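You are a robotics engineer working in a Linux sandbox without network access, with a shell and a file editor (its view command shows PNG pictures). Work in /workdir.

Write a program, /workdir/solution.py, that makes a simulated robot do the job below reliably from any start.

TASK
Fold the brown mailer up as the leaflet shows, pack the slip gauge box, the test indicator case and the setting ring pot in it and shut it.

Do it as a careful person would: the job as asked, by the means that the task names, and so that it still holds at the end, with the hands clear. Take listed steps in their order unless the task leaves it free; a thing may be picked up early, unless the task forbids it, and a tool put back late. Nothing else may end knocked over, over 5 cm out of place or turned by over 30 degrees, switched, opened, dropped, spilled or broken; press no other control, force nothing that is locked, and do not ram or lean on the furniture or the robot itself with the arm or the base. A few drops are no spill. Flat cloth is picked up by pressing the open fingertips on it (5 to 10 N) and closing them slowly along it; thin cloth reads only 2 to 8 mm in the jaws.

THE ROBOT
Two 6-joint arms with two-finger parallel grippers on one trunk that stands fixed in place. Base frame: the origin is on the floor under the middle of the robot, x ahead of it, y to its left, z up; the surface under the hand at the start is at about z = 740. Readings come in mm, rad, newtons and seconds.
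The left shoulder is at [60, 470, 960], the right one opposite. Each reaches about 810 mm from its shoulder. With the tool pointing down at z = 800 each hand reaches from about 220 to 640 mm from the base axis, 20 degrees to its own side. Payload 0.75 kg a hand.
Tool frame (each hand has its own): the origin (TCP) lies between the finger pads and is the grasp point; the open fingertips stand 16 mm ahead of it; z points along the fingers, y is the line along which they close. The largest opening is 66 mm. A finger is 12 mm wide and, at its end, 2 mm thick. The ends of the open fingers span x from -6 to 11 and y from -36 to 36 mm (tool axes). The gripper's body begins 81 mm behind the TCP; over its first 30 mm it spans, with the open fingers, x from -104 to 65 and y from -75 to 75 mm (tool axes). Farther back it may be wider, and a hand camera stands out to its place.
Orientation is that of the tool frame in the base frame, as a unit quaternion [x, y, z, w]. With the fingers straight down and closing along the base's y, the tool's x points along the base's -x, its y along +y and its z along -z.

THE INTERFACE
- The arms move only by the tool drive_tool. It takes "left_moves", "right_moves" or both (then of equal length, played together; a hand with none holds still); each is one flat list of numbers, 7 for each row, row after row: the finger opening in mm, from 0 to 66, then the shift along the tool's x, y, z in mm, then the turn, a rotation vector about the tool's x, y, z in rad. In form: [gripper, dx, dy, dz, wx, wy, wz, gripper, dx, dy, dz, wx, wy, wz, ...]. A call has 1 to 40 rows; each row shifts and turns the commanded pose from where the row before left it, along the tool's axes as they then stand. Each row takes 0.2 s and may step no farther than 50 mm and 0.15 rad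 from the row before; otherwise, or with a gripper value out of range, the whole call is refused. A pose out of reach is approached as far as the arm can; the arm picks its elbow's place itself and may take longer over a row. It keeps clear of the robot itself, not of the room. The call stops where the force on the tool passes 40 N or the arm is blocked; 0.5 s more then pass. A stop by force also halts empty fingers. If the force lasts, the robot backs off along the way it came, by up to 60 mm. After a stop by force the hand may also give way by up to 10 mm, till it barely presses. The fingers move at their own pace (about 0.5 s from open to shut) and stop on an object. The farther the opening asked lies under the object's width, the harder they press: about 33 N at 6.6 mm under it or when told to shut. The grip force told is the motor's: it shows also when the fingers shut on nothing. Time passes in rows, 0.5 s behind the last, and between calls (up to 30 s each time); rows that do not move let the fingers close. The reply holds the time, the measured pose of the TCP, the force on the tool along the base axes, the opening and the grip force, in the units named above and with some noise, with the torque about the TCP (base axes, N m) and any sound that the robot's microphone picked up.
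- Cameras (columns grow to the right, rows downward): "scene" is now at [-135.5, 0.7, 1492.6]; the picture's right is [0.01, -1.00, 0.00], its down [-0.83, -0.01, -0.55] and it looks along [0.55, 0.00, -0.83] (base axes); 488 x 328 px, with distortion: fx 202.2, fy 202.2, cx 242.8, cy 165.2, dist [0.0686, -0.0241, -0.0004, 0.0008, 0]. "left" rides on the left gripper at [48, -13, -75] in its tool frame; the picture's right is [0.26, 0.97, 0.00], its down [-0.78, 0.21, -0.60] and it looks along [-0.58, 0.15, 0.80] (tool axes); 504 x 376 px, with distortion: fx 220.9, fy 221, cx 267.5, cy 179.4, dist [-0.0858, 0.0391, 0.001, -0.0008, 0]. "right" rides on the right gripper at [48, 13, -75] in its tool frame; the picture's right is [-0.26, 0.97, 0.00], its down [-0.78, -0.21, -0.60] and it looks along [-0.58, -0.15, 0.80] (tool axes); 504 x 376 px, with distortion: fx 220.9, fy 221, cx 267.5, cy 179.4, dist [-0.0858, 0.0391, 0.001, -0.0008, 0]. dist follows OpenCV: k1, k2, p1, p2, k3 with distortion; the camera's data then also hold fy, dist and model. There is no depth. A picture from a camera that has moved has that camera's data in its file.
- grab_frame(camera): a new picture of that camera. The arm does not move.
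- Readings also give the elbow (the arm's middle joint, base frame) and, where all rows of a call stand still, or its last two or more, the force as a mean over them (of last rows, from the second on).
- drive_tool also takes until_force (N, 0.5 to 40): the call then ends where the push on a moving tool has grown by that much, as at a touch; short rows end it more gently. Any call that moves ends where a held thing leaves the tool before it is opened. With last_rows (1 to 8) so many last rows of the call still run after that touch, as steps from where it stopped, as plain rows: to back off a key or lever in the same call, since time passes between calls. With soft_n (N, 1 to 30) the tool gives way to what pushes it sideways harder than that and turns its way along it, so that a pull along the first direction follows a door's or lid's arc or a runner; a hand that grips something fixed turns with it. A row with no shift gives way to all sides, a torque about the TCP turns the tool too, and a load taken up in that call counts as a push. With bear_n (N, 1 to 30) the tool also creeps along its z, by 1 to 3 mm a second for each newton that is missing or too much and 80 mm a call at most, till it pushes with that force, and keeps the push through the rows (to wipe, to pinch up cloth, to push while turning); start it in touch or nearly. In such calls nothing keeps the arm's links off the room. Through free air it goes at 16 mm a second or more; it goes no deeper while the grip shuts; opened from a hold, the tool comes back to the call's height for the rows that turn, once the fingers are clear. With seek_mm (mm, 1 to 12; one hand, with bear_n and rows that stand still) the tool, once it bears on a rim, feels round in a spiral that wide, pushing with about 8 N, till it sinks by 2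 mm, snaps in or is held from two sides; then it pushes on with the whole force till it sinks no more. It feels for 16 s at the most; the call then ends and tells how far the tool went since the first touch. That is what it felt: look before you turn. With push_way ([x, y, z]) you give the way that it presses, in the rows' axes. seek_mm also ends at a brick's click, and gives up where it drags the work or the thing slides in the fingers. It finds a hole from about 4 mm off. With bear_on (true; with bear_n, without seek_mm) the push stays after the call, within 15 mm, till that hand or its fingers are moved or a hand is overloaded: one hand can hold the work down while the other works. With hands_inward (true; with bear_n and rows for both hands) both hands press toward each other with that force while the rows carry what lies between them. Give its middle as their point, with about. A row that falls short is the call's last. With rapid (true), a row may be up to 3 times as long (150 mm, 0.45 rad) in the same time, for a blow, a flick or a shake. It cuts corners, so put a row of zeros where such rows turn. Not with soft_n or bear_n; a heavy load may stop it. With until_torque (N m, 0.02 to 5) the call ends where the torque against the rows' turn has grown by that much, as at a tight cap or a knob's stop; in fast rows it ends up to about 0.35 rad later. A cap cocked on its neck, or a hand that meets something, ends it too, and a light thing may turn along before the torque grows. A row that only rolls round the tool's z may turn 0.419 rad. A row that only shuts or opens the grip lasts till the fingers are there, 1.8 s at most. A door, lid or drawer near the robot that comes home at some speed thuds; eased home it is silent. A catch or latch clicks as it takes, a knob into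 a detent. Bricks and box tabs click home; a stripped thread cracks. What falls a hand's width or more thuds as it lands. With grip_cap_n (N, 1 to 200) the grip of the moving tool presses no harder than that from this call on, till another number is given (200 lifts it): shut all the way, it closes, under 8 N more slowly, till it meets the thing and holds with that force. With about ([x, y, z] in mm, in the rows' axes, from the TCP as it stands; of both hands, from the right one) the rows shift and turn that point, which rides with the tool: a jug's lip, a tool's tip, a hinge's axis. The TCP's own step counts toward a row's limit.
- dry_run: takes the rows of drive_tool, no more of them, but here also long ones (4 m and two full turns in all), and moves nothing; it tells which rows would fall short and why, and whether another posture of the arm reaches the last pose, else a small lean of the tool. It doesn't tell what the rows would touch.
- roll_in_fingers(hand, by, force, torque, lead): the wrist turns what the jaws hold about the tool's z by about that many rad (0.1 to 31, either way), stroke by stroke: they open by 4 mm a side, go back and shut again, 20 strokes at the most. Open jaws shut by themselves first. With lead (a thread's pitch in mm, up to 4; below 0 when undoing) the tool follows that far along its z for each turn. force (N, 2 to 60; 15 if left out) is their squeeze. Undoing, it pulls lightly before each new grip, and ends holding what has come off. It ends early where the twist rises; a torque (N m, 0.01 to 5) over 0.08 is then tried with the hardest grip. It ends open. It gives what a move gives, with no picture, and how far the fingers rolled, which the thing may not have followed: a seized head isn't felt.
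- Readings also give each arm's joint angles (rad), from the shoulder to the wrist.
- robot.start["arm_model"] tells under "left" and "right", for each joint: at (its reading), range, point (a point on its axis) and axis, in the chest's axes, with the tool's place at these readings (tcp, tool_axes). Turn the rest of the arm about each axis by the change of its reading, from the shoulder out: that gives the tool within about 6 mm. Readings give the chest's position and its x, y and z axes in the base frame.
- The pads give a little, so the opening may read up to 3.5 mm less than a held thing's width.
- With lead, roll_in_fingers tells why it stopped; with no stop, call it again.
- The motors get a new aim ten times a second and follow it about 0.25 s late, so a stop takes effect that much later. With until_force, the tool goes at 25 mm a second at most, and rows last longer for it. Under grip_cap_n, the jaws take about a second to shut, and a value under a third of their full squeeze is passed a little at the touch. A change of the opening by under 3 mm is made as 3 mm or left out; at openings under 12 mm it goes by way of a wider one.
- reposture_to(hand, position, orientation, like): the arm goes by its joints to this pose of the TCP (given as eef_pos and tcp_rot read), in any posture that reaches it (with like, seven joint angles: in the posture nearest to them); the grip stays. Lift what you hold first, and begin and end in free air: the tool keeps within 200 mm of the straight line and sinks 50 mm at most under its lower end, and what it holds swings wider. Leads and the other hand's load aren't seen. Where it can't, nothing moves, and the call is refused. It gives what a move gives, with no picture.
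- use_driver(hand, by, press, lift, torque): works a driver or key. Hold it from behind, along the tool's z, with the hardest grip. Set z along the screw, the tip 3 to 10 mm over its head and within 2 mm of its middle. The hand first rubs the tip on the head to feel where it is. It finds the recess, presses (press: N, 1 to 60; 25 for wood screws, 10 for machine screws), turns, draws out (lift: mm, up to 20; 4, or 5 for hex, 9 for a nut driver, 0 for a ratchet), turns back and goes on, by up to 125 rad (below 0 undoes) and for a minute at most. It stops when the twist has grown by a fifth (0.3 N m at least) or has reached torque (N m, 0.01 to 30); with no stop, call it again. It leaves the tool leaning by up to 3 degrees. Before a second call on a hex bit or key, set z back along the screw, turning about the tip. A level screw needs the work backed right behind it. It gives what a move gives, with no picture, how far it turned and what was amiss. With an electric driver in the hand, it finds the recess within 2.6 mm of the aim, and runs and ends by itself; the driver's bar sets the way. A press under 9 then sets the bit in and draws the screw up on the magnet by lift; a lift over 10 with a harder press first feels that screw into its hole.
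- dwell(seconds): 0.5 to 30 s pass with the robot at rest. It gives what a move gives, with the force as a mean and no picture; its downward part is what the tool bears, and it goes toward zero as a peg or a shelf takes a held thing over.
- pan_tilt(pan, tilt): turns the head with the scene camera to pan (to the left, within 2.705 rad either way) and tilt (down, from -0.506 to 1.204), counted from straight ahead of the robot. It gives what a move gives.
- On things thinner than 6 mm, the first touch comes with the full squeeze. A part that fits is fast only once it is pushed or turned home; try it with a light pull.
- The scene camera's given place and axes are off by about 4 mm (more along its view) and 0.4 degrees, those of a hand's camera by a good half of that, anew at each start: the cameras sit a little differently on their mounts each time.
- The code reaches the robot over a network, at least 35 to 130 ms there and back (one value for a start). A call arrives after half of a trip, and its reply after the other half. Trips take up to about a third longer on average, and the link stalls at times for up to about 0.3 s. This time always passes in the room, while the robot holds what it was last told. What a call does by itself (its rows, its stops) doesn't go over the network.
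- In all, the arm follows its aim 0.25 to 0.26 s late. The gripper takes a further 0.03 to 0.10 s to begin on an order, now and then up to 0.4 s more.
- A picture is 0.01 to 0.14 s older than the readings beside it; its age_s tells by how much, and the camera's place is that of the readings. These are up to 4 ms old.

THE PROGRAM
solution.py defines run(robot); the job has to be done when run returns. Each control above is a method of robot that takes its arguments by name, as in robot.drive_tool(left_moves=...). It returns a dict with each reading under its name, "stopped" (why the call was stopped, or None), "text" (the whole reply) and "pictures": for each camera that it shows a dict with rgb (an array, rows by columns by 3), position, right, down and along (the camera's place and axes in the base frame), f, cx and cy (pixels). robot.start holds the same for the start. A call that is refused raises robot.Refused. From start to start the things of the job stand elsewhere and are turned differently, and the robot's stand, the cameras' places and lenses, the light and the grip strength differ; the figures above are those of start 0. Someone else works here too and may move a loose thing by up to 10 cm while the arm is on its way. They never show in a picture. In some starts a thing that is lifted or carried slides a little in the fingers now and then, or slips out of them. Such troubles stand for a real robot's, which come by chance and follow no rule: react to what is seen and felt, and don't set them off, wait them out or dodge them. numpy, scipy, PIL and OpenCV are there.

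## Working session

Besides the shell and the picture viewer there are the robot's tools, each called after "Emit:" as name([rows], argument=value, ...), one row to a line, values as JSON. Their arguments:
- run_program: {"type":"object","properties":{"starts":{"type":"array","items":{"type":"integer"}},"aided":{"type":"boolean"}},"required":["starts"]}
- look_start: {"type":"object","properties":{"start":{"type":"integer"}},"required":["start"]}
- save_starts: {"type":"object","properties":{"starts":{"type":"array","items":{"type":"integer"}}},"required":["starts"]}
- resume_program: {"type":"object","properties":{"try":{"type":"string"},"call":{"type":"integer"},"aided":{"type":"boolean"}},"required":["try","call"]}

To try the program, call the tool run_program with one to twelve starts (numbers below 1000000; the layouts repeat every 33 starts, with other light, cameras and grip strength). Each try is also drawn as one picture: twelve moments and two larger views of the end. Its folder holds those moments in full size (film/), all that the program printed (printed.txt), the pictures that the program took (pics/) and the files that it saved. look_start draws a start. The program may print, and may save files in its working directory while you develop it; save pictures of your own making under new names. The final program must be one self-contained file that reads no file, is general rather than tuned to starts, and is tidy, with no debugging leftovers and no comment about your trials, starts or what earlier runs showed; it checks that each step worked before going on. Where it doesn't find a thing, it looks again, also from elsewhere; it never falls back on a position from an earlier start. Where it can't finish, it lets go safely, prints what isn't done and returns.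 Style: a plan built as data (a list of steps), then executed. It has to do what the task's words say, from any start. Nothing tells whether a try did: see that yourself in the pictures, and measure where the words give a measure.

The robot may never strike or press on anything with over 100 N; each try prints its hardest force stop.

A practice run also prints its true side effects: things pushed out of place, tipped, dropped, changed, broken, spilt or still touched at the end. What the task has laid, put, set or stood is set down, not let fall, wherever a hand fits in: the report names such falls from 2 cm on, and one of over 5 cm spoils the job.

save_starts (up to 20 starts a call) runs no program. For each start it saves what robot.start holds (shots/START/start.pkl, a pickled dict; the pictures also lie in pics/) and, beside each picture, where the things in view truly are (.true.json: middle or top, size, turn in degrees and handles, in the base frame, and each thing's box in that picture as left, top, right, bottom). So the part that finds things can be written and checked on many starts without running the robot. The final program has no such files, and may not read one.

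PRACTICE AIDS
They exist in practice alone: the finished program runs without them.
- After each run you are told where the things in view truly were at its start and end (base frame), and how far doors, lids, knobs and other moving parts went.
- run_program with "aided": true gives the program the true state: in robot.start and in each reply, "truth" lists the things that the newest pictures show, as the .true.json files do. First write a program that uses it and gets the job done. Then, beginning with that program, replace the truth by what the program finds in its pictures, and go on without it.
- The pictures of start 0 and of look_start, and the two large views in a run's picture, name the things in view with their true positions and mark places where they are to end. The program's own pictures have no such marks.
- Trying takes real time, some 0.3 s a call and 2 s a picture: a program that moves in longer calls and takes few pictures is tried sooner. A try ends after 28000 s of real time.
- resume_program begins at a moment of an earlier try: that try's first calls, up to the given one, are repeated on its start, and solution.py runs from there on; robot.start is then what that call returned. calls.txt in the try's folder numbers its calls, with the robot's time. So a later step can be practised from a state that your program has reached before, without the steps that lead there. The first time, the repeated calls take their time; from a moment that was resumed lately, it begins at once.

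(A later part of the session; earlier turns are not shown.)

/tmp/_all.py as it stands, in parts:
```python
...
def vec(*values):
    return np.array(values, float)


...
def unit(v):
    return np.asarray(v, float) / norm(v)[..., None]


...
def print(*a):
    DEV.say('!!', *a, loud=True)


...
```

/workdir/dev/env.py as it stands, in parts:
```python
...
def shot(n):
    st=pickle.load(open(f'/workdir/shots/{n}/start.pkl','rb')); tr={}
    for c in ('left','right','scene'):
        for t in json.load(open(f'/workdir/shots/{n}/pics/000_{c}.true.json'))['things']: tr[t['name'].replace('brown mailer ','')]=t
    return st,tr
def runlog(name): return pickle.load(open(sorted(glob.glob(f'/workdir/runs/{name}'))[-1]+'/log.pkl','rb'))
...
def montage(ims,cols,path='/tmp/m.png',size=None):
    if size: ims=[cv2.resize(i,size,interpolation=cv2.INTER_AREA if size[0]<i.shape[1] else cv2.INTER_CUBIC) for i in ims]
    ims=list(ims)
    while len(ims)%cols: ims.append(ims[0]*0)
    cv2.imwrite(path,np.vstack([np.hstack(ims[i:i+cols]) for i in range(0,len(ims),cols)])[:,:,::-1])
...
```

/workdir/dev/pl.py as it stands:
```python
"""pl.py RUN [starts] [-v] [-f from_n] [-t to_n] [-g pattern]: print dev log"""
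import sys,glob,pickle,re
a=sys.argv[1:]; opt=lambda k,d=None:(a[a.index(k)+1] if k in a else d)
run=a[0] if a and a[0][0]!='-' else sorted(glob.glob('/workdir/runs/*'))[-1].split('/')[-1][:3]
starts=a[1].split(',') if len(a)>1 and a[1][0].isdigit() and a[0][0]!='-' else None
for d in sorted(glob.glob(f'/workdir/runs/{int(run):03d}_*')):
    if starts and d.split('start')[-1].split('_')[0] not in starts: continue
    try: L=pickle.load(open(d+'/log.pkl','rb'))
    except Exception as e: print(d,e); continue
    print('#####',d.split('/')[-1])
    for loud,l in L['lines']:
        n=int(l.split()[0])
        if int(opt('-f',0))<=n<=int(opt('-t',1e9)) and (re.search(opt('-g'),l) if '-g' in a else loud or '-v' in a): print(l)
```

```bash
cd /workdir; cat dev/fk.py dev/fk_extra.py dev/grid.py
```

```text
"""offline dry run of solution.py from saved starts: fk.py START... ; vision is faked after the survey"""
import sys,pickle,json,glob,numpy as np,os
ns={}; exec(compile(open('/workdir/solution.py').read(),'/workdir/solution.py','exec'),ns); globals().update({k:v for k,v in ns.items() if k[0]!='_' and k!='print'})
class Fake:
    class Refused(Exception): pass
    def __init__(s,n):
        s.start=pickle.load(open(f'/workdir/shots/{n}/start.pkl','rb')); s.true={t['name']:t for c in ('left','right','scene') for t in json.load(open(f'/workdir/shots/{n}/pics/000_{c}.true.json'))['things']}
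        s.pic=s.start['pictures']['scene']
        for f in glob.glob(f'/workdir/runs/*_start{n}/log.pkl')[::-1]:
            if f.split('/')[-2]>='069':
                L=pickle.load(open(f,'rb'))
                if L['pics'] and L['pics'][0]['cam']=='scene' and L['pics'][0]['n']<8: s.pic=L['pics'][0]; break
        s.rig=Rig(s); s.q={a.name:a.reading() for a in s.rig.arms}; s.T={a.name:a.forward(a.reading()) for a in s.rig.arms}; s.g={'left':66,'right':66}; s.t=0; s.worst={}; s.job=None
    def rep(s):
        r=dict(s.start,stopped=None,text='heard: click',time_s=round(s.t,1))
        for a in s.rig.arms:
            h=a.name; q=a.solve(s.T[h],s.q[h])
            if q is None: raise RuntimeError('cmd unreachable')
            if np.abs(q-s.q[h]).max()>.5: DEV.say('JUMP',h,q,s.q[h],loud=True)
            s.q[h]=q; r[h+'_joint angles']=np.insert(q,2,0); r[h+'_eef_pos']=s.T[h][:3,3]; r[h+'_grip_width']=max(s.g[h],s.held)
        return r
    held=2.5
    def check(s):
        B=[a.balls(s.q[a.name],s.g[a.name]) for a in s.rig.arms]; A=np.vstack(B); c=A[:,:3]
        d=dict(stand=(np.hypot(np.maximum(c[:,0]-165,0),np.maximum(c[:,2]-850,0))-A[:,3]).min(),arms=(norm(B[0][:,None,:3]-B[1][:,:3])-B[0][:,None,3]-B[1][:,3]).min(),
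               bench=min((b[8:,2]-b[8:,3]).min() for b in B)-BENCH,lim=100*min(a.margin(s.q[a.name]) for a in s.rig.arms))
        if s.job.leaflet is not None: d['leaf']=(s.job.leaflet_distance(c)-A[:,3]).min()
        for k,v in d.items():
            if v<min(s.worst.get((DEV.tag,k),99),4): s.worst[DEV.tag,k]=v
    def drive_tool(s,**k):
        R={h:np.reshape(k.get(h+'_moves',[]),(-1,7)) for h in ('left','right')}
        for i in range(max(map(len,R.values()))):
            for h in R:
                if len(R[h]):
                    row=R[h][i]; assert np.linalg.norm(row[1:4])<=50 and np.linalg.norm(row[4:])<=0.15,(h,row)
                    s.T[h]=s.T[h]@twist(row[4:],row[1:4]); s.g[h]=row[0]
            s.rep(); s.check()
        s.t+=.5+max(len(v) for a,v in k.items() if 'moves' in a)/35
        return s.rep()
    def reposture_to(s,hand,position,orientation,like):
        s.T[hand]=pose(Rotation.from_quat(orientation).as_matrix(),position); s.q[hand]=np.delete(np.array(like),2); s.t+=3; return s.rep()
    def grab_frame(s,camera): s.t+=.3; return dict(text='',pictures={camera:s.pic if camera=='scene' else s.start['pictures'][camera]})
    def dwell(s,seconds): s.t+=seconds; return s.rep()
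    def __getattr__(s,n): return lambda **k: s.rep()
def look(job,creases=()):
    for a in job.arms: job.withdraw(a)
    return [None]*3
def cal(job): job.rounds.append(job.place)
Job.look=look; Job.glance=lambda *a,**k:None; ns['find_tray']=lambda *a:None; ns['cover']=lambda *a:0
ns['PLAN'][:]=[p._replace(act=cal) if p.act==Job.calibrate else p for p in PLAN]
DEV.angles=lambda f=0:dict(back=24); DEV.before=lambda *a:None; DEV.save=lambda:None; DEV.trouble=lambda j:None
_i=Job.__init__
def init(j,r): _i(j,r); r.job=j
Job.__init__=init
if os.path.exists('/workdir/dev/fk_extra.py'): exec(open('/workdir/dev/fk_extra.py').read())
v='-v' in sys.argv
for n in [int(a) for a in sys.argv[1:] if a!='-v'] or range(33):
    DEV.__init__(); F=Fake(n); run(F); j=F.job
    print(n,'t %.0f'%F.t,'leaf',j.leaflet,'tray',j.tray_home,j.tray_away,'drags',sum('== slide the blank' in l for _,l in DEV.lines),{k[0][-12:]+':'+k[1]:round(x) for k,x in F.worst.items()})
    for loud,l in DEV.lines:
        if v and loud or '!!' in l and 'is folded' not in l or 'JUMP' in l or 'Trace' in l: print('    ',l)

def _fi(job,item,view,guess,distance):
    k={'slip':-80,'test':0,'sett':80}[item.name[:4]]; return vec(*apply(on_bench(*job.tray),(k,0,0))[:2],job.tray[2]+90)
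ns['find_item']=_fi; Job.view=(lambda v:lambda s,arm=None: v(s) if arm is None else None)(Job.view)
_p=ns['pack']
def pack_(job,item):
    DEV.truth[item.name]=dict(centre=(0,0,0),yaw=0); job.rig.robot.held=item.size[1]-1
    try: _p(job,item)
    finally: job.rig.robot.held=2.5
ns['pack']=pack_
"""grid.py: feasibility of steps over the site tolerances"""
import sys,traceback; args=sys.argv[1:]; sys.argv=['x']
exec(open('/workdir/dev/fk.py').read().split("v='-v'")[0])
def trial(depth,site,d,acts,angles={},notes=()):
    DEV.__init__(); F=Fake(14); j=Job(F); j.leaflet=vec(*depth); j.clutter=distance_map(j.leaflet_distance(MAP)==0); j.rig.obstacles=[j.mailer_distance,j.leaflet_distance]; j.tray=j.tray_home=vec(390,360,0)
    j.place=site(j)+d; j.angles.update(angles); j.notes=set(notes); DEV.rig=j.rig; F.held=2.5
    for a in j.arms: a.jump(a.solve(aim((330,300*a.side,1020),15*a.side,85)))
    for nm,f in acts:
        DEV.tag=nm
        try: j.look(); f(j)
        except Setback as e:
            tb=[x for x in traceback.extract_tb(e.__traceback__) if x.filename.endswith('solution.py') and x.name not in ('move','commands','travel','route','follow','<lambda>','both')]
            print(depth,d,nm,e,[(x.name,x.line[:70]) for x in tb[-1:]]); break
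    w={k[0]+':'+k[1]:round(x) for k,x in F.worst.items() if x<{'lim':3,'bench':-8}.get(k[1],1)}
    if w: print(depth,d,w)
    for _,l in DEV.lines:
        if 'JUMP' in l: print(l)
W=dict(front=52,back=88); WALLS=dict(front=89,back=89,**{f'{s} {p}':90 for s in ('left','right') for p in ('front ear','back ear','outer','top','inner')})
D=lambda r,t:[vec(x,y,w) for x,y in ((r,0),(-r,0),(0,r),(0,-r)) for w in (-t,t)]
if 'flat' in args:
    for depth in ((645,-145,-16),(665,-175,16),(635,-255,-4),(670,5,-2),(800,0,0)):
        for d in D(14,5): trial(depth,flat_site,d,[('open',open_up),('back',raise_back),('turn',lambda j:carry(j,wall_site))])
if 'wall' in args:
    for depth in ((645,-145,-16),(665,-175,16)):
        for d in D(45,10): trial(depth,wall_site,d,[('el',lambda j:fold_ears(j,-1)),('er',lambda j:fold_ears(j,1)),('wr',lambda j:(j.angles.update(back=80),roll_wall(j,1))),('wl',lambda j:roll_wall(j,-1))],W)
if 'pack' in args:
    for d in D(18,6): trial((645,-145,-16),packing_site,d,[*((i.name[:4],lambda j,i=i:pack_(j,i)) for i in ITEMS),('tuck',fold_tuck),('wings',fold_wings),('shut',shut_lid)],WALLS,['left wall','right wall'])
```

```bash
cd /workdir; for r in 70 71 72; do python3 dev/pl.py $r -g ' (rolled|low|rock) ' | sed -E 's/ t0 F=[0-9]+//; s/ [lr][fb]e=[-0-9]+//g; s/ box[-0-9,]+//' | awk '/####/{print; next} / rolled /{c=0} {c++; if (c<=4 || /click/) print}' | cut -c1-120; done
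```

```text
##### 070_start14
309  rolled r 92,-1,39 e-6,-1,2 F-1,-0,3 g56.8 ro=87 rt=86 ri=42
311  low r 82,3,12 e2,3,3 F-1,1,3 g30.4 B=86 ro=90 rt=97 ri=58
312  rock r 92,5,13 e8,5,4 F2,1,-1 g8.5 B=86 ro=90 rt=70 ri=110
313  rock r 93,2,12 e-4,2,4 F-1,1,2 g9.0 B=86 ro=90 rt=75 ri=105
315  rock r 94,-0,11 e-3,-0,3 F2,-2,2 g8.7 B=86 ro=90 rt=80 ri=100 heard: click, click
341  rolled l -94,-1,35 e4,-1,-2 F-1,-1,2 g56.4 lo=86 lt=81 li=56 ro=90 rt=80 ri=99
343  low l -79,6,12 e1,6,3 F-1,-1,3 g32.4 B=88 lo=90 lt=97 li=56 ro=90 rt=80 ri=99
344  rock l -88,10,13 e-5,10,4 F-4,-1,0 g8.5 lo=90 lt=70 li=110 ro=90 rt=80 ri=99
345  rock l -91,4,13 e5,4,4 F-2,0,2 g8.7 lo=90 lt=74 li=106 ro=90 rt=80 ri=99
347  rock l -92,2,12 e4,2,3 F-6,-4,7 g8.7 lo=90 lt=80 li=100 ro=90 rt=80 ri=99 heard: click, click
##### 070_start26
412  rolled r 91,4,44 e-6,4,7 F-2,0,3 g56.4 ro=86 rt=72 ri=52
414  low r 79,5,16 e-1,5,7 F-1,0,2 g32.0 B=83 ro=88 rt=82 ri=70
415  rock r 88,7,16 e5,7,7 F0,3,-4 g8.2 B=84 ro=90 rt=70 ri=110
416  rock r 91,2,16 e-6,2,8 F-1,-1,-2 g8.8 B=84 ro=90 rt=70 ri=110
##### 070_start28
##### 070_start3
##### 070_start31
##### 070_start9
309  rolled r 90,-0,39 e-8,-0,2 F-2,-1,2 g56.6 ro=87 rt=92 ri=35
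311  low r 80,4,12 e-1,4,3 F-1,-0,3 g32.3 B=86 ro=90 rt=98 ri=55
312  rock r 89,8,12 e5,8,3 F1,1,1 g8.3 B=86 ro=90 rt=70 ri=110
313  rock r 91,3,12 e-6,3,3 F-0,-0,2 g8.7 B=86 ro=90 rt=74 ri=106
315  rock r 92,1,11 e-4,1,2 F1,-1,2 g8.7 B=86 ro=90 rt=80 ri=101 heard: click, click
341  rolled l -92,-2,37 e6,-2,0 F-1,0,2 g56.4 lo=86 lt=86 li=43 ro=90 rt=80 ri=100
343  low l -81,6,17 e-1,6,8 F-3,-1,5 g32.9 lo=90 lt=99 li=50 ro=90 rt=80 ri=100
344  rock l -90,10,16 e-7,10,7 F-3,0,4 g8.5 lo=90 lt=70 li=110 ro=90 rt=80 ri=100
345  rock l -92,6,15 e4,6,7 F-1,0,3 g8.7 lo=90 lt=75 li=105 ro=90 rt=80 ri=100
347  rock l -93,4,15 e3,4,6 F-3,-1,3 g8.5 lo=90 lt=80 li=100 ro=90 rt=80 ri=100 heard: click, click
##### 071_start14
304  rolled r 93,-0,37 e-4,-0,0 F-1,-1,2 g56.8 ro=86 rt=88 ri=41
306  low r 83,4,11 e3,4,2 F2,-0,5 g30.6 B=86 ro=90 rt=99 ri=56
307  rock r 92,7,11 e9,7,2 F3,-0,1 g8.5 ro=90 rt=70 ri=110
308  rock r 94,2,11 e-3,2,3 F0,-2,3 g9.0 B=86 ro=90 rt=74 ri=106
337  rolled l -95,-1,39 e3,-1,2 F1,-0,2 g57.0 lo=85 lt=78 li=53 ro=90 rt=80 ri=99
339  low l -82,3,13 e-2,3,4 F-1,-0,4 g32.4 B=88 lo=90 lt=96 li=56 ro=90 rt=80 ri=99
340  rock l -92,7,13 e-9,7,4 F-2,1,-1 g8.5 lo=90 lt=70 li=110 ro=90 rt=80 ri=99
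341  rock l -94,2,13 e3,2,5 F-1,-0,1 g8.7 lo=90 lt=74 li=106 ro=90 rt=80 ri=99
##### 071_start26
314  rolled r 93,1,38 e-5,1,1 F-2,-1,3 g56.4 ro=87 rt=90 ri=41
316  low r 80,2,9 e-0,2,0 F0,-1,3 g32.0 B=91 ro=90 rt=99 ri=55
317  rock r 89,7,8 e5,7,-1 F-0,3,-3 g8.2 B=90 ro=90 rt=70 ri=110
318  rock r 91,0,9 e-5,0,1 F0,-1,-1 g8.8 B=90 ro=90 rt=71 ri=109
##### 071_start28
288  rolled r 89,1,47 e-8,1,10 F3,-6,16 g55.8 ro=91 rt=27 ri=90
##### 071_start3
305  rolled r 89,0,47 e-9,0,10 F2,-5,16 g56.2 ro=91 rt=28 ri=89
##### 071_start31
327  rolled r 88,3,47 e-10,3,10 F1,-3,15 g55.6 ro=91 rt=24 ri=94
##### 071_start6
348  rolled r 87,2,48 e-10,2,11 F4,-7,18 g55.6 ro=91 rt=26 ri=90
##### 072_start11
297  rolled r 91,1,38 e-6,1,1 F-1,-1,3 g56.9 ro=87 rt=92 ri=34
298  low r 82,4,16 e1,4,2 F1,-1,5 g32.0 B=91 ro=90 rt=99 ri=51
299  rock r 91,7,17 e8,7,3 F3,2,-1 g8.3 B=91 ro=90 rt=70 ri=110
300  rock r 93,4,16 e-3,4,3 F-2,3,8 g9.0 B=91 ro=90 rt=75 ri=105
302  rock r 94,2,15 e-2,2,2 F1,-0,12 g9.0 B=91 ro=90 rt=80 ri=100 heard: click, click
329  rolled l -91,-3,40 e7,-3,3 F1,0,3 g56.9 lo=85 lt=81 li=49 ro=90 rt=80 ri=99
330  low l -77,-0,18 e3,-0,4 F4,2,1 g31.7 lo=89 lt=96 li=54 ro=90 rt=80 ri=99
331  rock l -85,4,19 e-2,4,5 F0,1,0 g8.3 lo=90 lt=70 li=111 ro=90 rt=80 ri=99
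332  rock l -87,1,19 e9,1,5 F3,2,11 g8.6 lo=90 lt=73 li=107 ro=90 rt=80 ri=99
334  rock l -88,-2,17 e8,-2,4 F-1,-1,15 g8.6 lo=90 lt=81 li=100 ro=90 rt=80 ri=99 heard: click, click
##### 072_start26
316  rolled r 94,1,39 e-4,1,2 F-2,-0,3 g56.8 ro=86 rt=87 ri=42
317  low r 81,2,16 e0,2,2 F-0,0,4 g32.0 B=88 ro=90 rt=99 ri=51
318  rock r 91,6,17 e7,6,3 F4,0,0 g8.5 B=88 ro=90 rt=70 ri=110
319  rock r 91,5,17 e-5,5,3 F-3,3,8 g8.8 B=88 ro=90 rt=75 ri=105
321  rock r 93,1,15 e-3,1,2 F0,-1,12 g8.8 B=88 ro=90 rt=80 ri=101 heard: click, click
348  rolled l -95,1,37 e3,1,-0 F-0,-0,3 g56.4 lo=86 lt=84 li=50 ro=90 rt=80 ri=100
349  low l -81,4,17 e-1,4,3 F0,0,2 g32.3 lo=90 lt=99 li=51 ro=90 rt=80 ri=100
350  rock l -89,11,17 e-6,11,3 F-0,1,0 g8.5 lo=90 lt=72 li=108 ro=90 rt=80 ri=100
351  rock l -91,6,17 e5,6,3 F3,3,11 g8.8 lo=90 lt=75 li=105 ro=90 rt=80 ri=100
353  rock l -93,2,16 e3,2,2 F-0,1,12 g8.8 lo=90 lt=80 li=100 ro=90 rt=80 ri=100 heard: click, click
##### 072_start28
303  rolled r 94,1,37 e-4,1,0 F0,-0,3 g56.5 ro=87 rt=90 ri=43
304  low r 82,1,14 e1,1,-0 F-0,-0,3 g32.8 B=91 ro=90 rt=99 ri=54
305  rock r 91,4,15 e8,4,1 F0,2,-4 g8.3 B=91 ro=90 rt=70 ri=111
306  rock r 92,3,15 e-4,3,1 F-3,3,8 g9.0 B=91 ro=90 rt=75 ri=105
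308  rock r 93,0,13 e-3,0,-0 F-1,-1,11 g9.0 B=91 ro=90 rt=80 ri=100 heard: click, click
335  rolled l -92,-3,39 e5,-3,2 F1,-0,3 g56.9 lo=86 lt=83 li=46 ro=90 rt=80 ri=99
336  low l -80,2,19 e0,2,5 F1,2,2 g32.4 lo=90 lt=99 li=50 ro=90 rt=80 ri=99
337  rock l -84,4,19 e-1,4,5 F2,3,1 g22.3 lo=90 lt=93 li=67 ro=90 rt=80 ri=99
338  rock l -85,4,19 e1,4,5 F2,2,1 g21.2 lo=90 lt=89 li=72 ro=90 rt=80 ri=99
361  rolled l -89,-0,47 e9,-0,10 F-1,-1,10 g57.2 B=91 lo=74 lt=47 li=74 ro=90 rt=80 ri=99
388  rolled l -89,-0,49 e9,-0,12 F-0,-1,11 g56.9 B=91 lo=72 lt=47 li=74 ro=90 rt=80 ri=99
##### 072_start3
299  rolled r 93,1,38 e-5,1,1 F-2,-0,3 g56.6 ro=86 rt=85 ri=46
300  low r 79,2,14 e-2,2,-0 F-1,-0,2 g33.4 B=90 ro=90 rt=98 ri=53
301  rock r 88,5,15 e5,5,1 F1,2,-3 g8.4 B=90 ro=90 rt=70 ri=110
302  rock r 89,2,14 e-7,2,1 F-2,2,9 g8.7 B=90 ro=90 rt=74 ri=106
304  rock r 91,-1,13 e-5,-1,-1 F-0,-2,11 g8.7 B=90 ro=90 rt=80 ri=100 heard: click, click
331  rolled l -93,-0,37 e5,-0,0 F-1,-1,3 g56.2 lo=87 lt=87 li=46 ro=90 rt=80 ri=99
332  low l -80,3,19 e1,3,5 F-0,-0,4 g32.3 lo=90 lt=99 li=49 ro=90 rt=80 ri=99
333  rock l -84,5,17 e-1,5,3 F-2,-1,1 g21.3 lo=90 lt=85 li=77 ro=90 rt=80 ri=99
334  rock l -86,5,17 e-0,5,3 F1,1,1 g17.1 lo=90 lt=76 li=92 ro=90 rt=80 ri=99
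357  rolled l -98,0,32 e-1,0,-5 F-3,-3,0 g56.6 B=90 lo=59 lt=41 li=45 ro=90 rt=80 ri=99
358  low l -83,10,22 e-3,10,8 F-3,-0,7 g33.4 B=90 lo=87 lt=16 li=35 ro=90 rt=80 ri=99
359  rock l -86,11,21 e-2,11,7 F1,1,4 g29.6 B=90 lo=83 li=55 ro=90 rt=80 ri=99
360  rock l -85,11,21 e-4,11,7 F-12,-7,12 g29.6 B=90 lo=84 li=55 ro=90 rt=80 ri=99
386  rolled l -101,-0,32 e-3,-0,-5 F-4,-1,0 g55.9 B=90 lo=56 lt=30 li=45 ro=90 rt=80 ri=99
388  low l -83,9,24 e-2,9,10 F-0,1,2 g32.7 B=90 lo=84 lt=6 li=42 ro=90 rt=80 ri=99
389  rock l -86,9,24 e-2,9,10 F2,3,5 g27.0 B=90 lo=82 lt=-2 li=53 ro=90 rt=80 ri=99
390  rock l -86,9,24 e-3,9,10 F-2,0,7 g27.0 B=90 lo=83 lt=-2 li=53 ro=90 rt=80 ri=99
##### 072_start31
337  rolled r 91,1,39 e-7,1,2 F-1,-0,2 g56.4 ro=88 rt=98 ri=28
338  low r 81,3,16 e0,3,2 F0,1,3 g32.8 B=90 ro=90 rt=99 ri=52
339  rock r 90,6,16 e7,6,2 F3,-0,1 g8.4 B=90 ro=90 rt=70 ri=110
340  rock r 91,5,16 e-5,5,2 F-1,3,10 g8.8 B=90 ro=90 rt=75 ri=106
342  rock r 92,2,15 e-4,2,1 F1,-1,13 g8.8 B=90 ro=90 rt=80 ri=101 heard: click, click
369  rolled l -95,0,35 e3,0,-2 F-1,-1,3 g56.8 lo=88 lt=93 li=44 ro=90 rt=80 ri=99
371  low l -80,3,17 e0,3,3 F4,2,1 g32.8 lo=90 lt=99 li=51 ro=90 rt=80 ri=99
372  rock l -88,7,17 e-5,7,3 F3,3,1 g8.4 lo=90 lt=69 li=111 ro=90 rt=80 ri=99
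373  rock l -90,3,16 e6,3,2 F5,3,12 g8.4 lo=90 lt=72 li=108 ro=90 rt=80 ri=99
375  rock l -91,-0,15 e5,-0,1 F1,-1,14 g8.8 lo=90 lt=80 li=101 ro=90 rt=80 ri=99 heard: click, click
##### 072_start6
```

```bash
cd /workdir; python3 dev/pl.py 72 6 -v -f 60 | grep -v ' cal ' | cut -c1-200; for r in 70 71 72; do python3 dev/pl.py $r -g '^[0-9]+  (130|top|held) r' | cut -c1-120; done
```

```text
##### 072_start6
61 look [ 311.7 -317.  -107.1] err [ 0.5 -1.4 -0.1] [94. 92. 88.]  | err 
61 == slide the tray aside  t=112
63 tray [360.3  17.  176. ] 0.68 [358.0, 19.0, 747.0]
68  rim l -400,-69,5 e-0,-2,-1 F-2,-3,7 g2.5 box-1,-1,0 t0 
69  slid l -670,-192,5 e2,7,-0 F1,3,0 g2.5 box-1,-1,0 t0 
73 tray [334.  305.7 181.5] 0.41 [324.0, 313.0, 747.0]
79 look [ 311.8 -316.9 -107.1] err [ 0.6 -1.3 -0.1] [93. 92. 90.]  | err 
79 == slide the blank between the hands  t=142
84 !! slide the blank between the hands: stopped in row 3 (right hand): the force on the tool passed its limit at 40 N (the readings are from after the stop)
84  trouble l -333,-73,215 e0,0,0 F0,-1,1 g66.1 box-13,4,0 t0 
84  trouble r -9,58,7 e0,0,0 F0,1,0 g0.0 box-13,4,0 t0 
98 look [ 320.  -307.3 -107.3] err [ 0.8 -1.7 -0.3] [93. 92. 89.]  | err 
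98 == slide the blank between the hands 1 t=159
103  dragged r -145,51,6 e4,6,3 F7,-4,20 g0.0 box-145,-1,-3 t0 
110 look [ 364.1 -167.8 -110.8] err [ 1.9 -1.2 -0.7] [88. 86. 86.]  | err 
110 == slide the blank between the hands 2 t=174
116  dragged r 41,24,6 e-1,-3,3 F5,-4,22 g0.0 box-130,-22,-48 t0 
123 look [ 393.3  -39.  -159.5] err [ 3.1 -1.4 -0.5] [93. 91. 93.]  | err 
123 == get to know the arms at the site  t=196
173 adjust n 31 rms 0.81 [-0.2 -0.3 -0.   1.8 -1.6  0. ] [ 0.3  0.3 -0.3 -2.6  0.8 -2. ] [ 1.9 -4.7 -0.5]
180 look [ 393.3  -38.9 -159.5] err [ 3.1 -1.4 -0.5] [97. 95. 95.]  | err 
180 == break the front and back creases  t=276
185  hold r 7,85,8 e-3,0,5 F-1,-2,24 g0.0 box1,-2,0 t0 
187  edge l 23,-109,1 e-1,1,1 F0,-17,8 g32.9 box1,-2,0 t0 
188  top l 24,7,162 e1,1,4 F1,-9,10 g29.9 box1,34,0 t69 F=14 B=67 lbe=-2 rbe=-2 ro=3
191 seesaw 24 24.3
193  pinch l 47,-62,64 e2,4,3 F2,-4,3 g2.2 box1,6,0 t27 F=3 B=27 ro=3
196  bent l 47,-54,27 e2,2,2 F2,-5,2 g2.7 box0,3,1 t2 F=82 B=26
205 look [ 394.6  -40.8 -159.5] err [ 2.4 -1.2 -0.5] [91. 89. 85.] F=40 B=26 | err 
205 == stand the back wall up  t=319
210  hold l -169,-15,8 e-4,-0,5 F1,-1,27 g0.0 box1,-1,-1 t0 
211  under r -67,236,73 e-2,-2,0 F3,-0,2 g0.0 box1,-1,-1 t0 
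212  130 r -64,20,41 e1,-8,3 F5,3,8 g0.0 box1,-1,-1 t0 F=40 B=136
213 !! stand the back wall up: stopped in row 5 (right hand): the force on the tool passed its limit at 40 N (the readings are from after the stop)
213  trouble l -171,-16,8 e0,0,0 F2,-3,3 g0.0 box-1,-5,-1 t0 F=40 B=139 L=-6 lbe=-11 lw=-7
213  trouble r -71,18,37 e0,0,0 F-1,2,5 g0.2 box-1,-5,-1 t0 F=40 B=139 L=-6 lbe=-11 lw=-7
228 look [ 366.3    0.9 -164.3] err [ 3.1 -0.5 -0.3] [89. 88. 92.] F=39 B=76 lw=-2 | err 
228 == stand the back wall up 1 t=347
229 !! stand the back wall up: the right hand has no clear way
229  trouble l -166,-18,52 e-1,-3,2 F2,-2,1 g0.0 box3,-1,0 t0 F=39 lw=-2
229  trouble r 70,179,214 e1,2,-0 F-2,-1,-0 g65.7 box3,-1,0 t0 F=39 lw=-2
243 look [ 366.8    1.  -164.3] err [ 3.6 -0.5 -0.3] [91. 85. 93.] F=39 B=76 lw=-2 | err 
245 !! Stopped (stand the back wall up). Not done: stand the back wall up; turn the box to face the robot; fold the left ears in; fold the right ears in; roll the right wall and lock it; roll the left
245 real 549 s, cpu 9 s, pics 80
##### 070_start14
195  130 r -63,20,40 e2,-8,2 F4,2,5 g0.0 box0,-1,-0 t0 F=42 B=135 L=2
196  top r -65,12,33 e-0,-4,12 F21,12,29 g0.0 box-1,-4,-1 t0 F=41 B=144 L=2 lbe=-12
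197  held r -65,5,21 e0,-11,0 F-3,2,12 g0.0 box-1,-4,-1 t0 F=41 B=161 L=2 lbe=-73 rbe=-73
##### 070_start26
221  130 r -65,20,41 e0,-7,3 F4,1,5 g0.0 box0,-1,0 t0 F=41 B=134 L=2
222  top r -69,18,31 e-4,2,11 F10,7,22 g0.0 box0,-1,0 t0 F=41 B=143 L=2 lbe=-10
223  held r -68,13,23 e-3,-3,2 F-4,3,13 g0.0 box0,-1,0 t0 F=41 B=155 L=2 lbe=-54 rbe=-54
##### 070_start28
##### 070_start3
##### 070_start31
##### 070_start9
195  130 r -64,17,43 e1,-11,5 F6,2,8 g0.0 box-0,-0,-0 t0 F=42 B=136 L=2
196  top r -66,10,35 e-1,-6,15 F20,9,30 g0.0 box-1,-1,-0 t0 F=42 B=145 L=3 lbe=-14
197  held r -66,3,22 e-1,-13,2 F-2,2,12 g0.0 box-1,-1,-0 t0 F=42 B=161 L=2 lbe=-75 rbe=-75
##### 071_start14
203  130 r -64,22,40 e1,-6,3 F3,2,6 g0.0 box-0,-0,-0 t0 F=42 B=134 L=2
204  top r -66,15,33 e-1,-0,12 F17,12,28 g0.0 box-1,-1,-1 t0 F=42 B=144 L=2 lbe=-11
205  held r -65,8,21 e0,-8,0 F-3,2,13 g0.0 box-1,-1,-1 t0 F=42 B=161 L=2 lbe=-74 rbe=-74
##### 071_start26
208  130 r -64,20,40 e1,-8,3 F4,2,7 g0.0 box-1,0,-1 t0 F=42 B=135 L=2
209  top r -69,18,31 e-4,3,11 F13,8,23 g0.0 box-1,0,-1 t0 F=42 B=143 L=2 lbe=-11
210  held r -68,12,21 e-3,-3,1 F-4,3,12 g0.0 box0,-0,-1 t0 F=42 B=158 L=2 lbe=-62 rbe=-62
##### 071_start28
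182  130 r -64,19,41 e1,-9,3 F4,1,7 g0.0 box-0,-1,-0 t0 F=40 B=136 L=2
183  top r -65,14,34 e0,-2,13 F18,9,27 g0.0 box-1,-0,-0 t0 F=40 B=144 L=2 lbe=-12
184  held r -65,7,21 e0,-9,1 F-2,3,12 g0.0 box-1,-0,-0 t0 F=40 B=161 L=2 lbe=-74 rbe=-74
##### 071_start3
199  130 r -63,21,41 e2,-7,3 F3,1,6 g0.0 box2,-3,0 t0 F=41 B=134 L=2
200  top r -65,14,32 e0,-2,12 F19,12,29 g0.0 box1,-5,0 t0 F=41 B=144 L=2 lbe=-11
201  held r -64,7,21 e1,-8,0 F-3,1,11 g0.0 box1,-5,0 t0 F=41 B=160 L=2 lbe=-71
##### 071_start31
221  130 r -65,23,40 e-0,-5,2 F4,3,5 g0.0 box-1,-0,-0 t0 F=42 B=135 L=2
222  top r -70,20,32 e-5,4,12 F12,9,25 g0.0 box-2,-1,-0 t0 F=42 B=143 L=2 lbe=-11
223  held r -69,14,22 e-4,-2,1 F-5,2,12 g0.0 box-2,-1,-0 t0 F=42 B=159 L=2 lbe=-66
##### 071_start6
224  130 r -64,18,42 e1,-10,4 F5,2,7 g0.0 box2,-2,0 t0 F=39 B=136
225  top r -65,12,35 e-0,-4,14 F18,10,30 g0.0 box1,-3,0 t0 F=39 B=145 L=2 lbe=-14
226  held r -65,5,22 e0,-11,1 F-1,2,14 g0.0 box1,-3,0 t0 F=39 B=162 L=2 lbe=-76 rbe=-76
##### 072_start11
189  130 r -65,21,41 e0,-7,3 F7,3,7 g0.0 box2,-5,-1 t0 F=42 B=136
190  top r -66,15,34 e-1,-0,13 F18,12,28 g0.0 box2,-5,-1 t0 F=42 B=145 L=2 lbe=-13
191  held r -66,9,21 e-1,-7,1 F-1,3,12 g0.0 box2,-5,-1 t0 F=42 B=161 L=2 lbe=-74
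##### 072_start26
208  130 r -65,20,40 e0,-8,2 F4,2,6 g0.0 box-0,-0,0 t0 F=42 B=135 L=2
209  top r -69,19,31 e-4,3,11 F11,8,23 g0.0 box-0,-0,0 t0 F=42 B=143 L=2 lbe=-10
210  held r -69,13,22 e-4,-2,2 F-4,2,12 g0.0 box-0,-0,0 t0 F=42 B=157 L=2 lbe=-58 rbe=-58
##### 072_start28
195  130 r -64,20,41 e1,-8,3 F5,3,6 g0.0 box-0,-1,-0 t0 F=40 B=136 L=2
196  top r -65,14,33 e-0,-2,13 F19,11,29 g0.0 box-1,-2,-1 t0 F=40 B=144 L=2 lbe=-13
197  held r -65,7,21 e-0,-8,0 F-1,3,12 g0.0 box-1,-2,-1 t0 F=40 B=161 L=2 lbe=-75 rbe=-75
##### 072_start3
191  130 r -64,20,40 e1,-8,2 F4,2,5 g0.0 box2,-4,0 t0 F=41 B=134 L=2
192  top r -66,14,32 e-1,-2,12 F19,11,28 g0.0 box2,-4,0 t0 F=41 B=144 L=2 lbe=-11
193  held r -66,7,21 e-1,-8,0 F-3,3,11 g0.0 box2,-4,0 t0 F=41 B=160 L=2 lbe=-72
##### 072_start31
229  130 r -65,22,41 e-0,-6,3 F3,2,6 g0.0 box-1,0,-1 t0 F=42 B=135 L=2
230  top r -69,18,33 e-4,3,13 F14,10,25 g0.0 box-1,-1,-1 t0 F=42 B=144 L=2 lbe=-12
231  held r -69,12,22 e-4,-4,2 F-4,2,10 g0.0 box-1,-1,-1 t0 F=42 B=160 L=2 lbe=-70
##### 072_start6
212  130 r -64,20,41 e1,-8,3 F5,3,8 g0.0 box1,-1,-1 t0 F=40 B=136
```

```bash
cd /workdir; cat > /tmp/a.py <<'E'
exec(open('/workdir/dev/env.py').read())
L=runlog('072_start6'); P=[p for p in L['pics'] if p['cam']=='scene']
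ims=[P[0]['rgb'],[p for p in P if p['n']>=73][0]['rgb']]
H=[p for p in L['pics'] if p['cam']=='left' and p['n']>=66][:1]
st,tr=shot(1); ims.append(st['pictures']['scene']['rgb']); st,tr=shot(16); ims.append(st['pictures']['scene']['rgb'])
montage(ims,2,size=(800,538))
E
python3 /tmp/a.py
```

```text
(no output)
```

View /tmp/m.png

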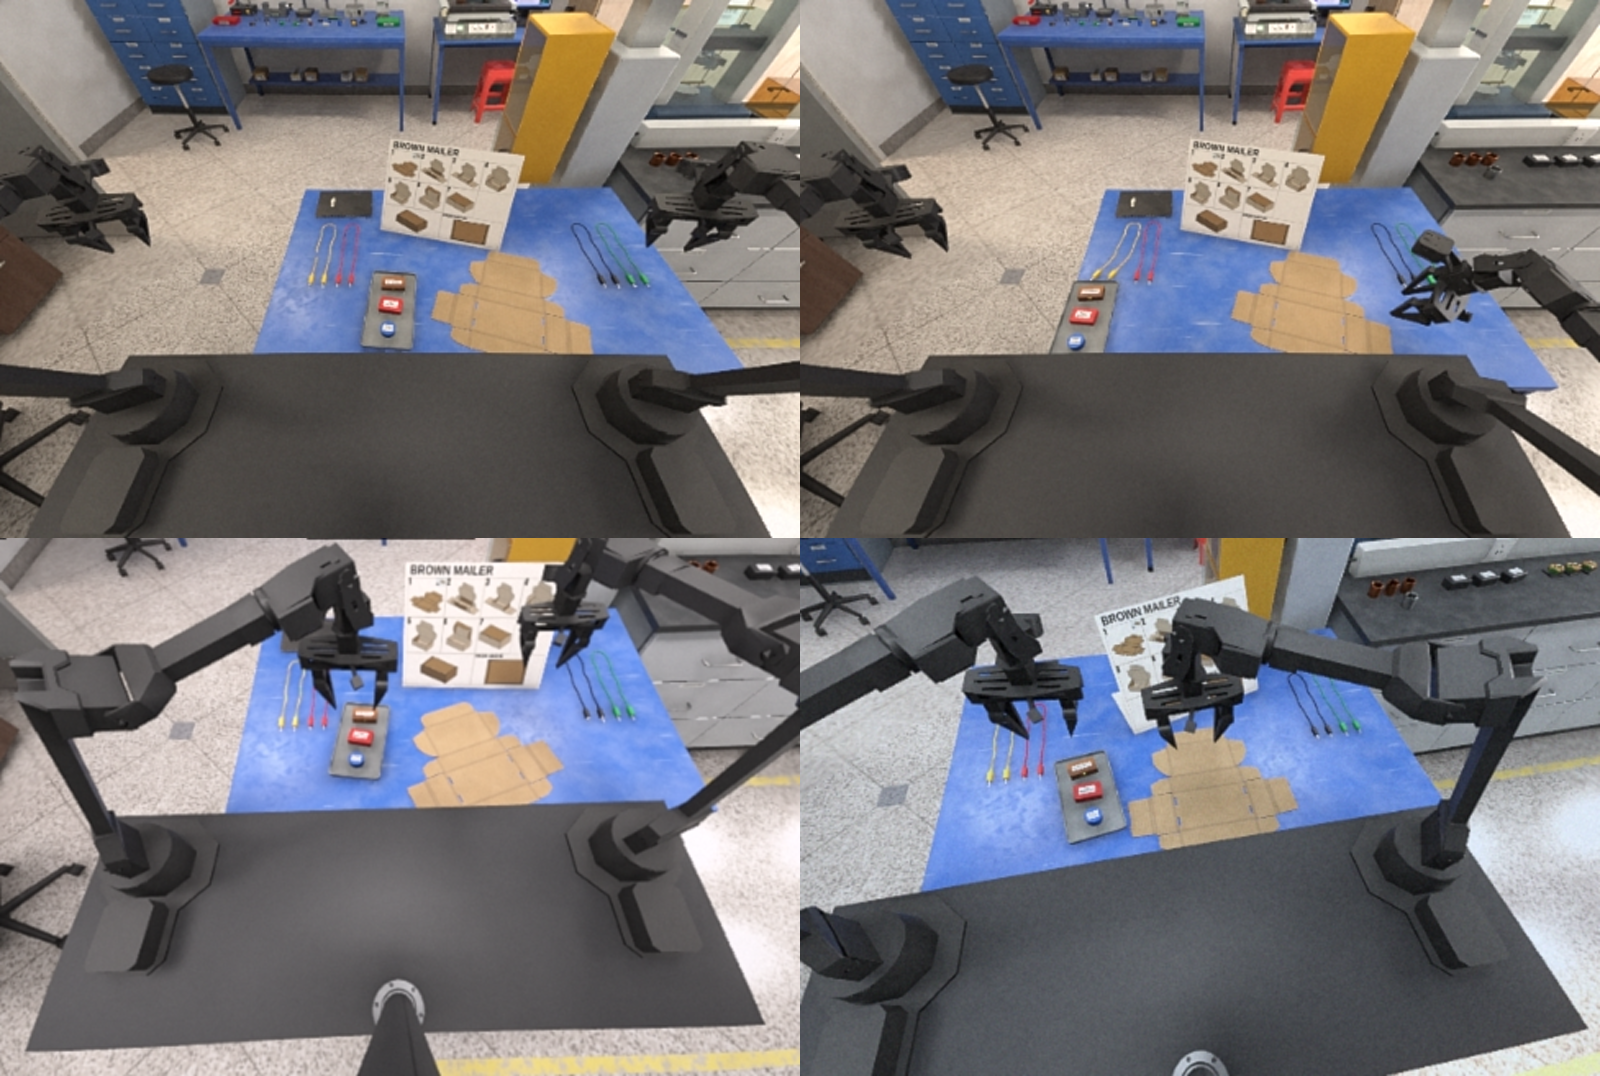

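```bash
cd /workdir; cat > /tmp/a.py <<'E'
exec(open('/workdir/dev/env.py').read())
C=[]
for r in ('072_start6','071_start6','072_start3','072_start11','072_start31'):
    L=runlog(r)
    for p in L['pics']:
        if p['cam']!='scene':
            e=np.array(p['position']); a=np.array(p['along']); d=unit(vec(175,np.clip(e[1],-300,300),770)-e)
            C.append((d@a-0.002*max(0,e[2]-900),r,p['n'],p['cam'],e,p['rgb']))
C.sort(key=lambda c:-c[0])
for c in C[:6]: print(c[:5])
montage([c[5] for c in C[:6]],3)
E
python3 /tmp/a.py
```

```text
(np.float64(0.8693548408577353), '072_start6', 49, 'right', array([ 267.4, -584.9,  926.3]))
(np.float64(0.8688998427790463), '071_start6', 49, 'right', array([ 267.7, -583.9,  926.5]))
(np.float64(0.8030200080024745), '072_start3', 34, 'right', array([ 275.5, -613.4,  925.3]))
(np.float64(0.7075563880408946), '071_start6', 45, 'right', array([ 396.4, -370.6, 1030. ]))
(np.float64(0.7056838273283229), '072_start6', 45, 'right', array([ 396.6, -370.8, 1031. ]))
(np.float64(0.7035711896589588), '071_start6', 272, 'right', array([ 298.8, -126.3,  910.8]))
```

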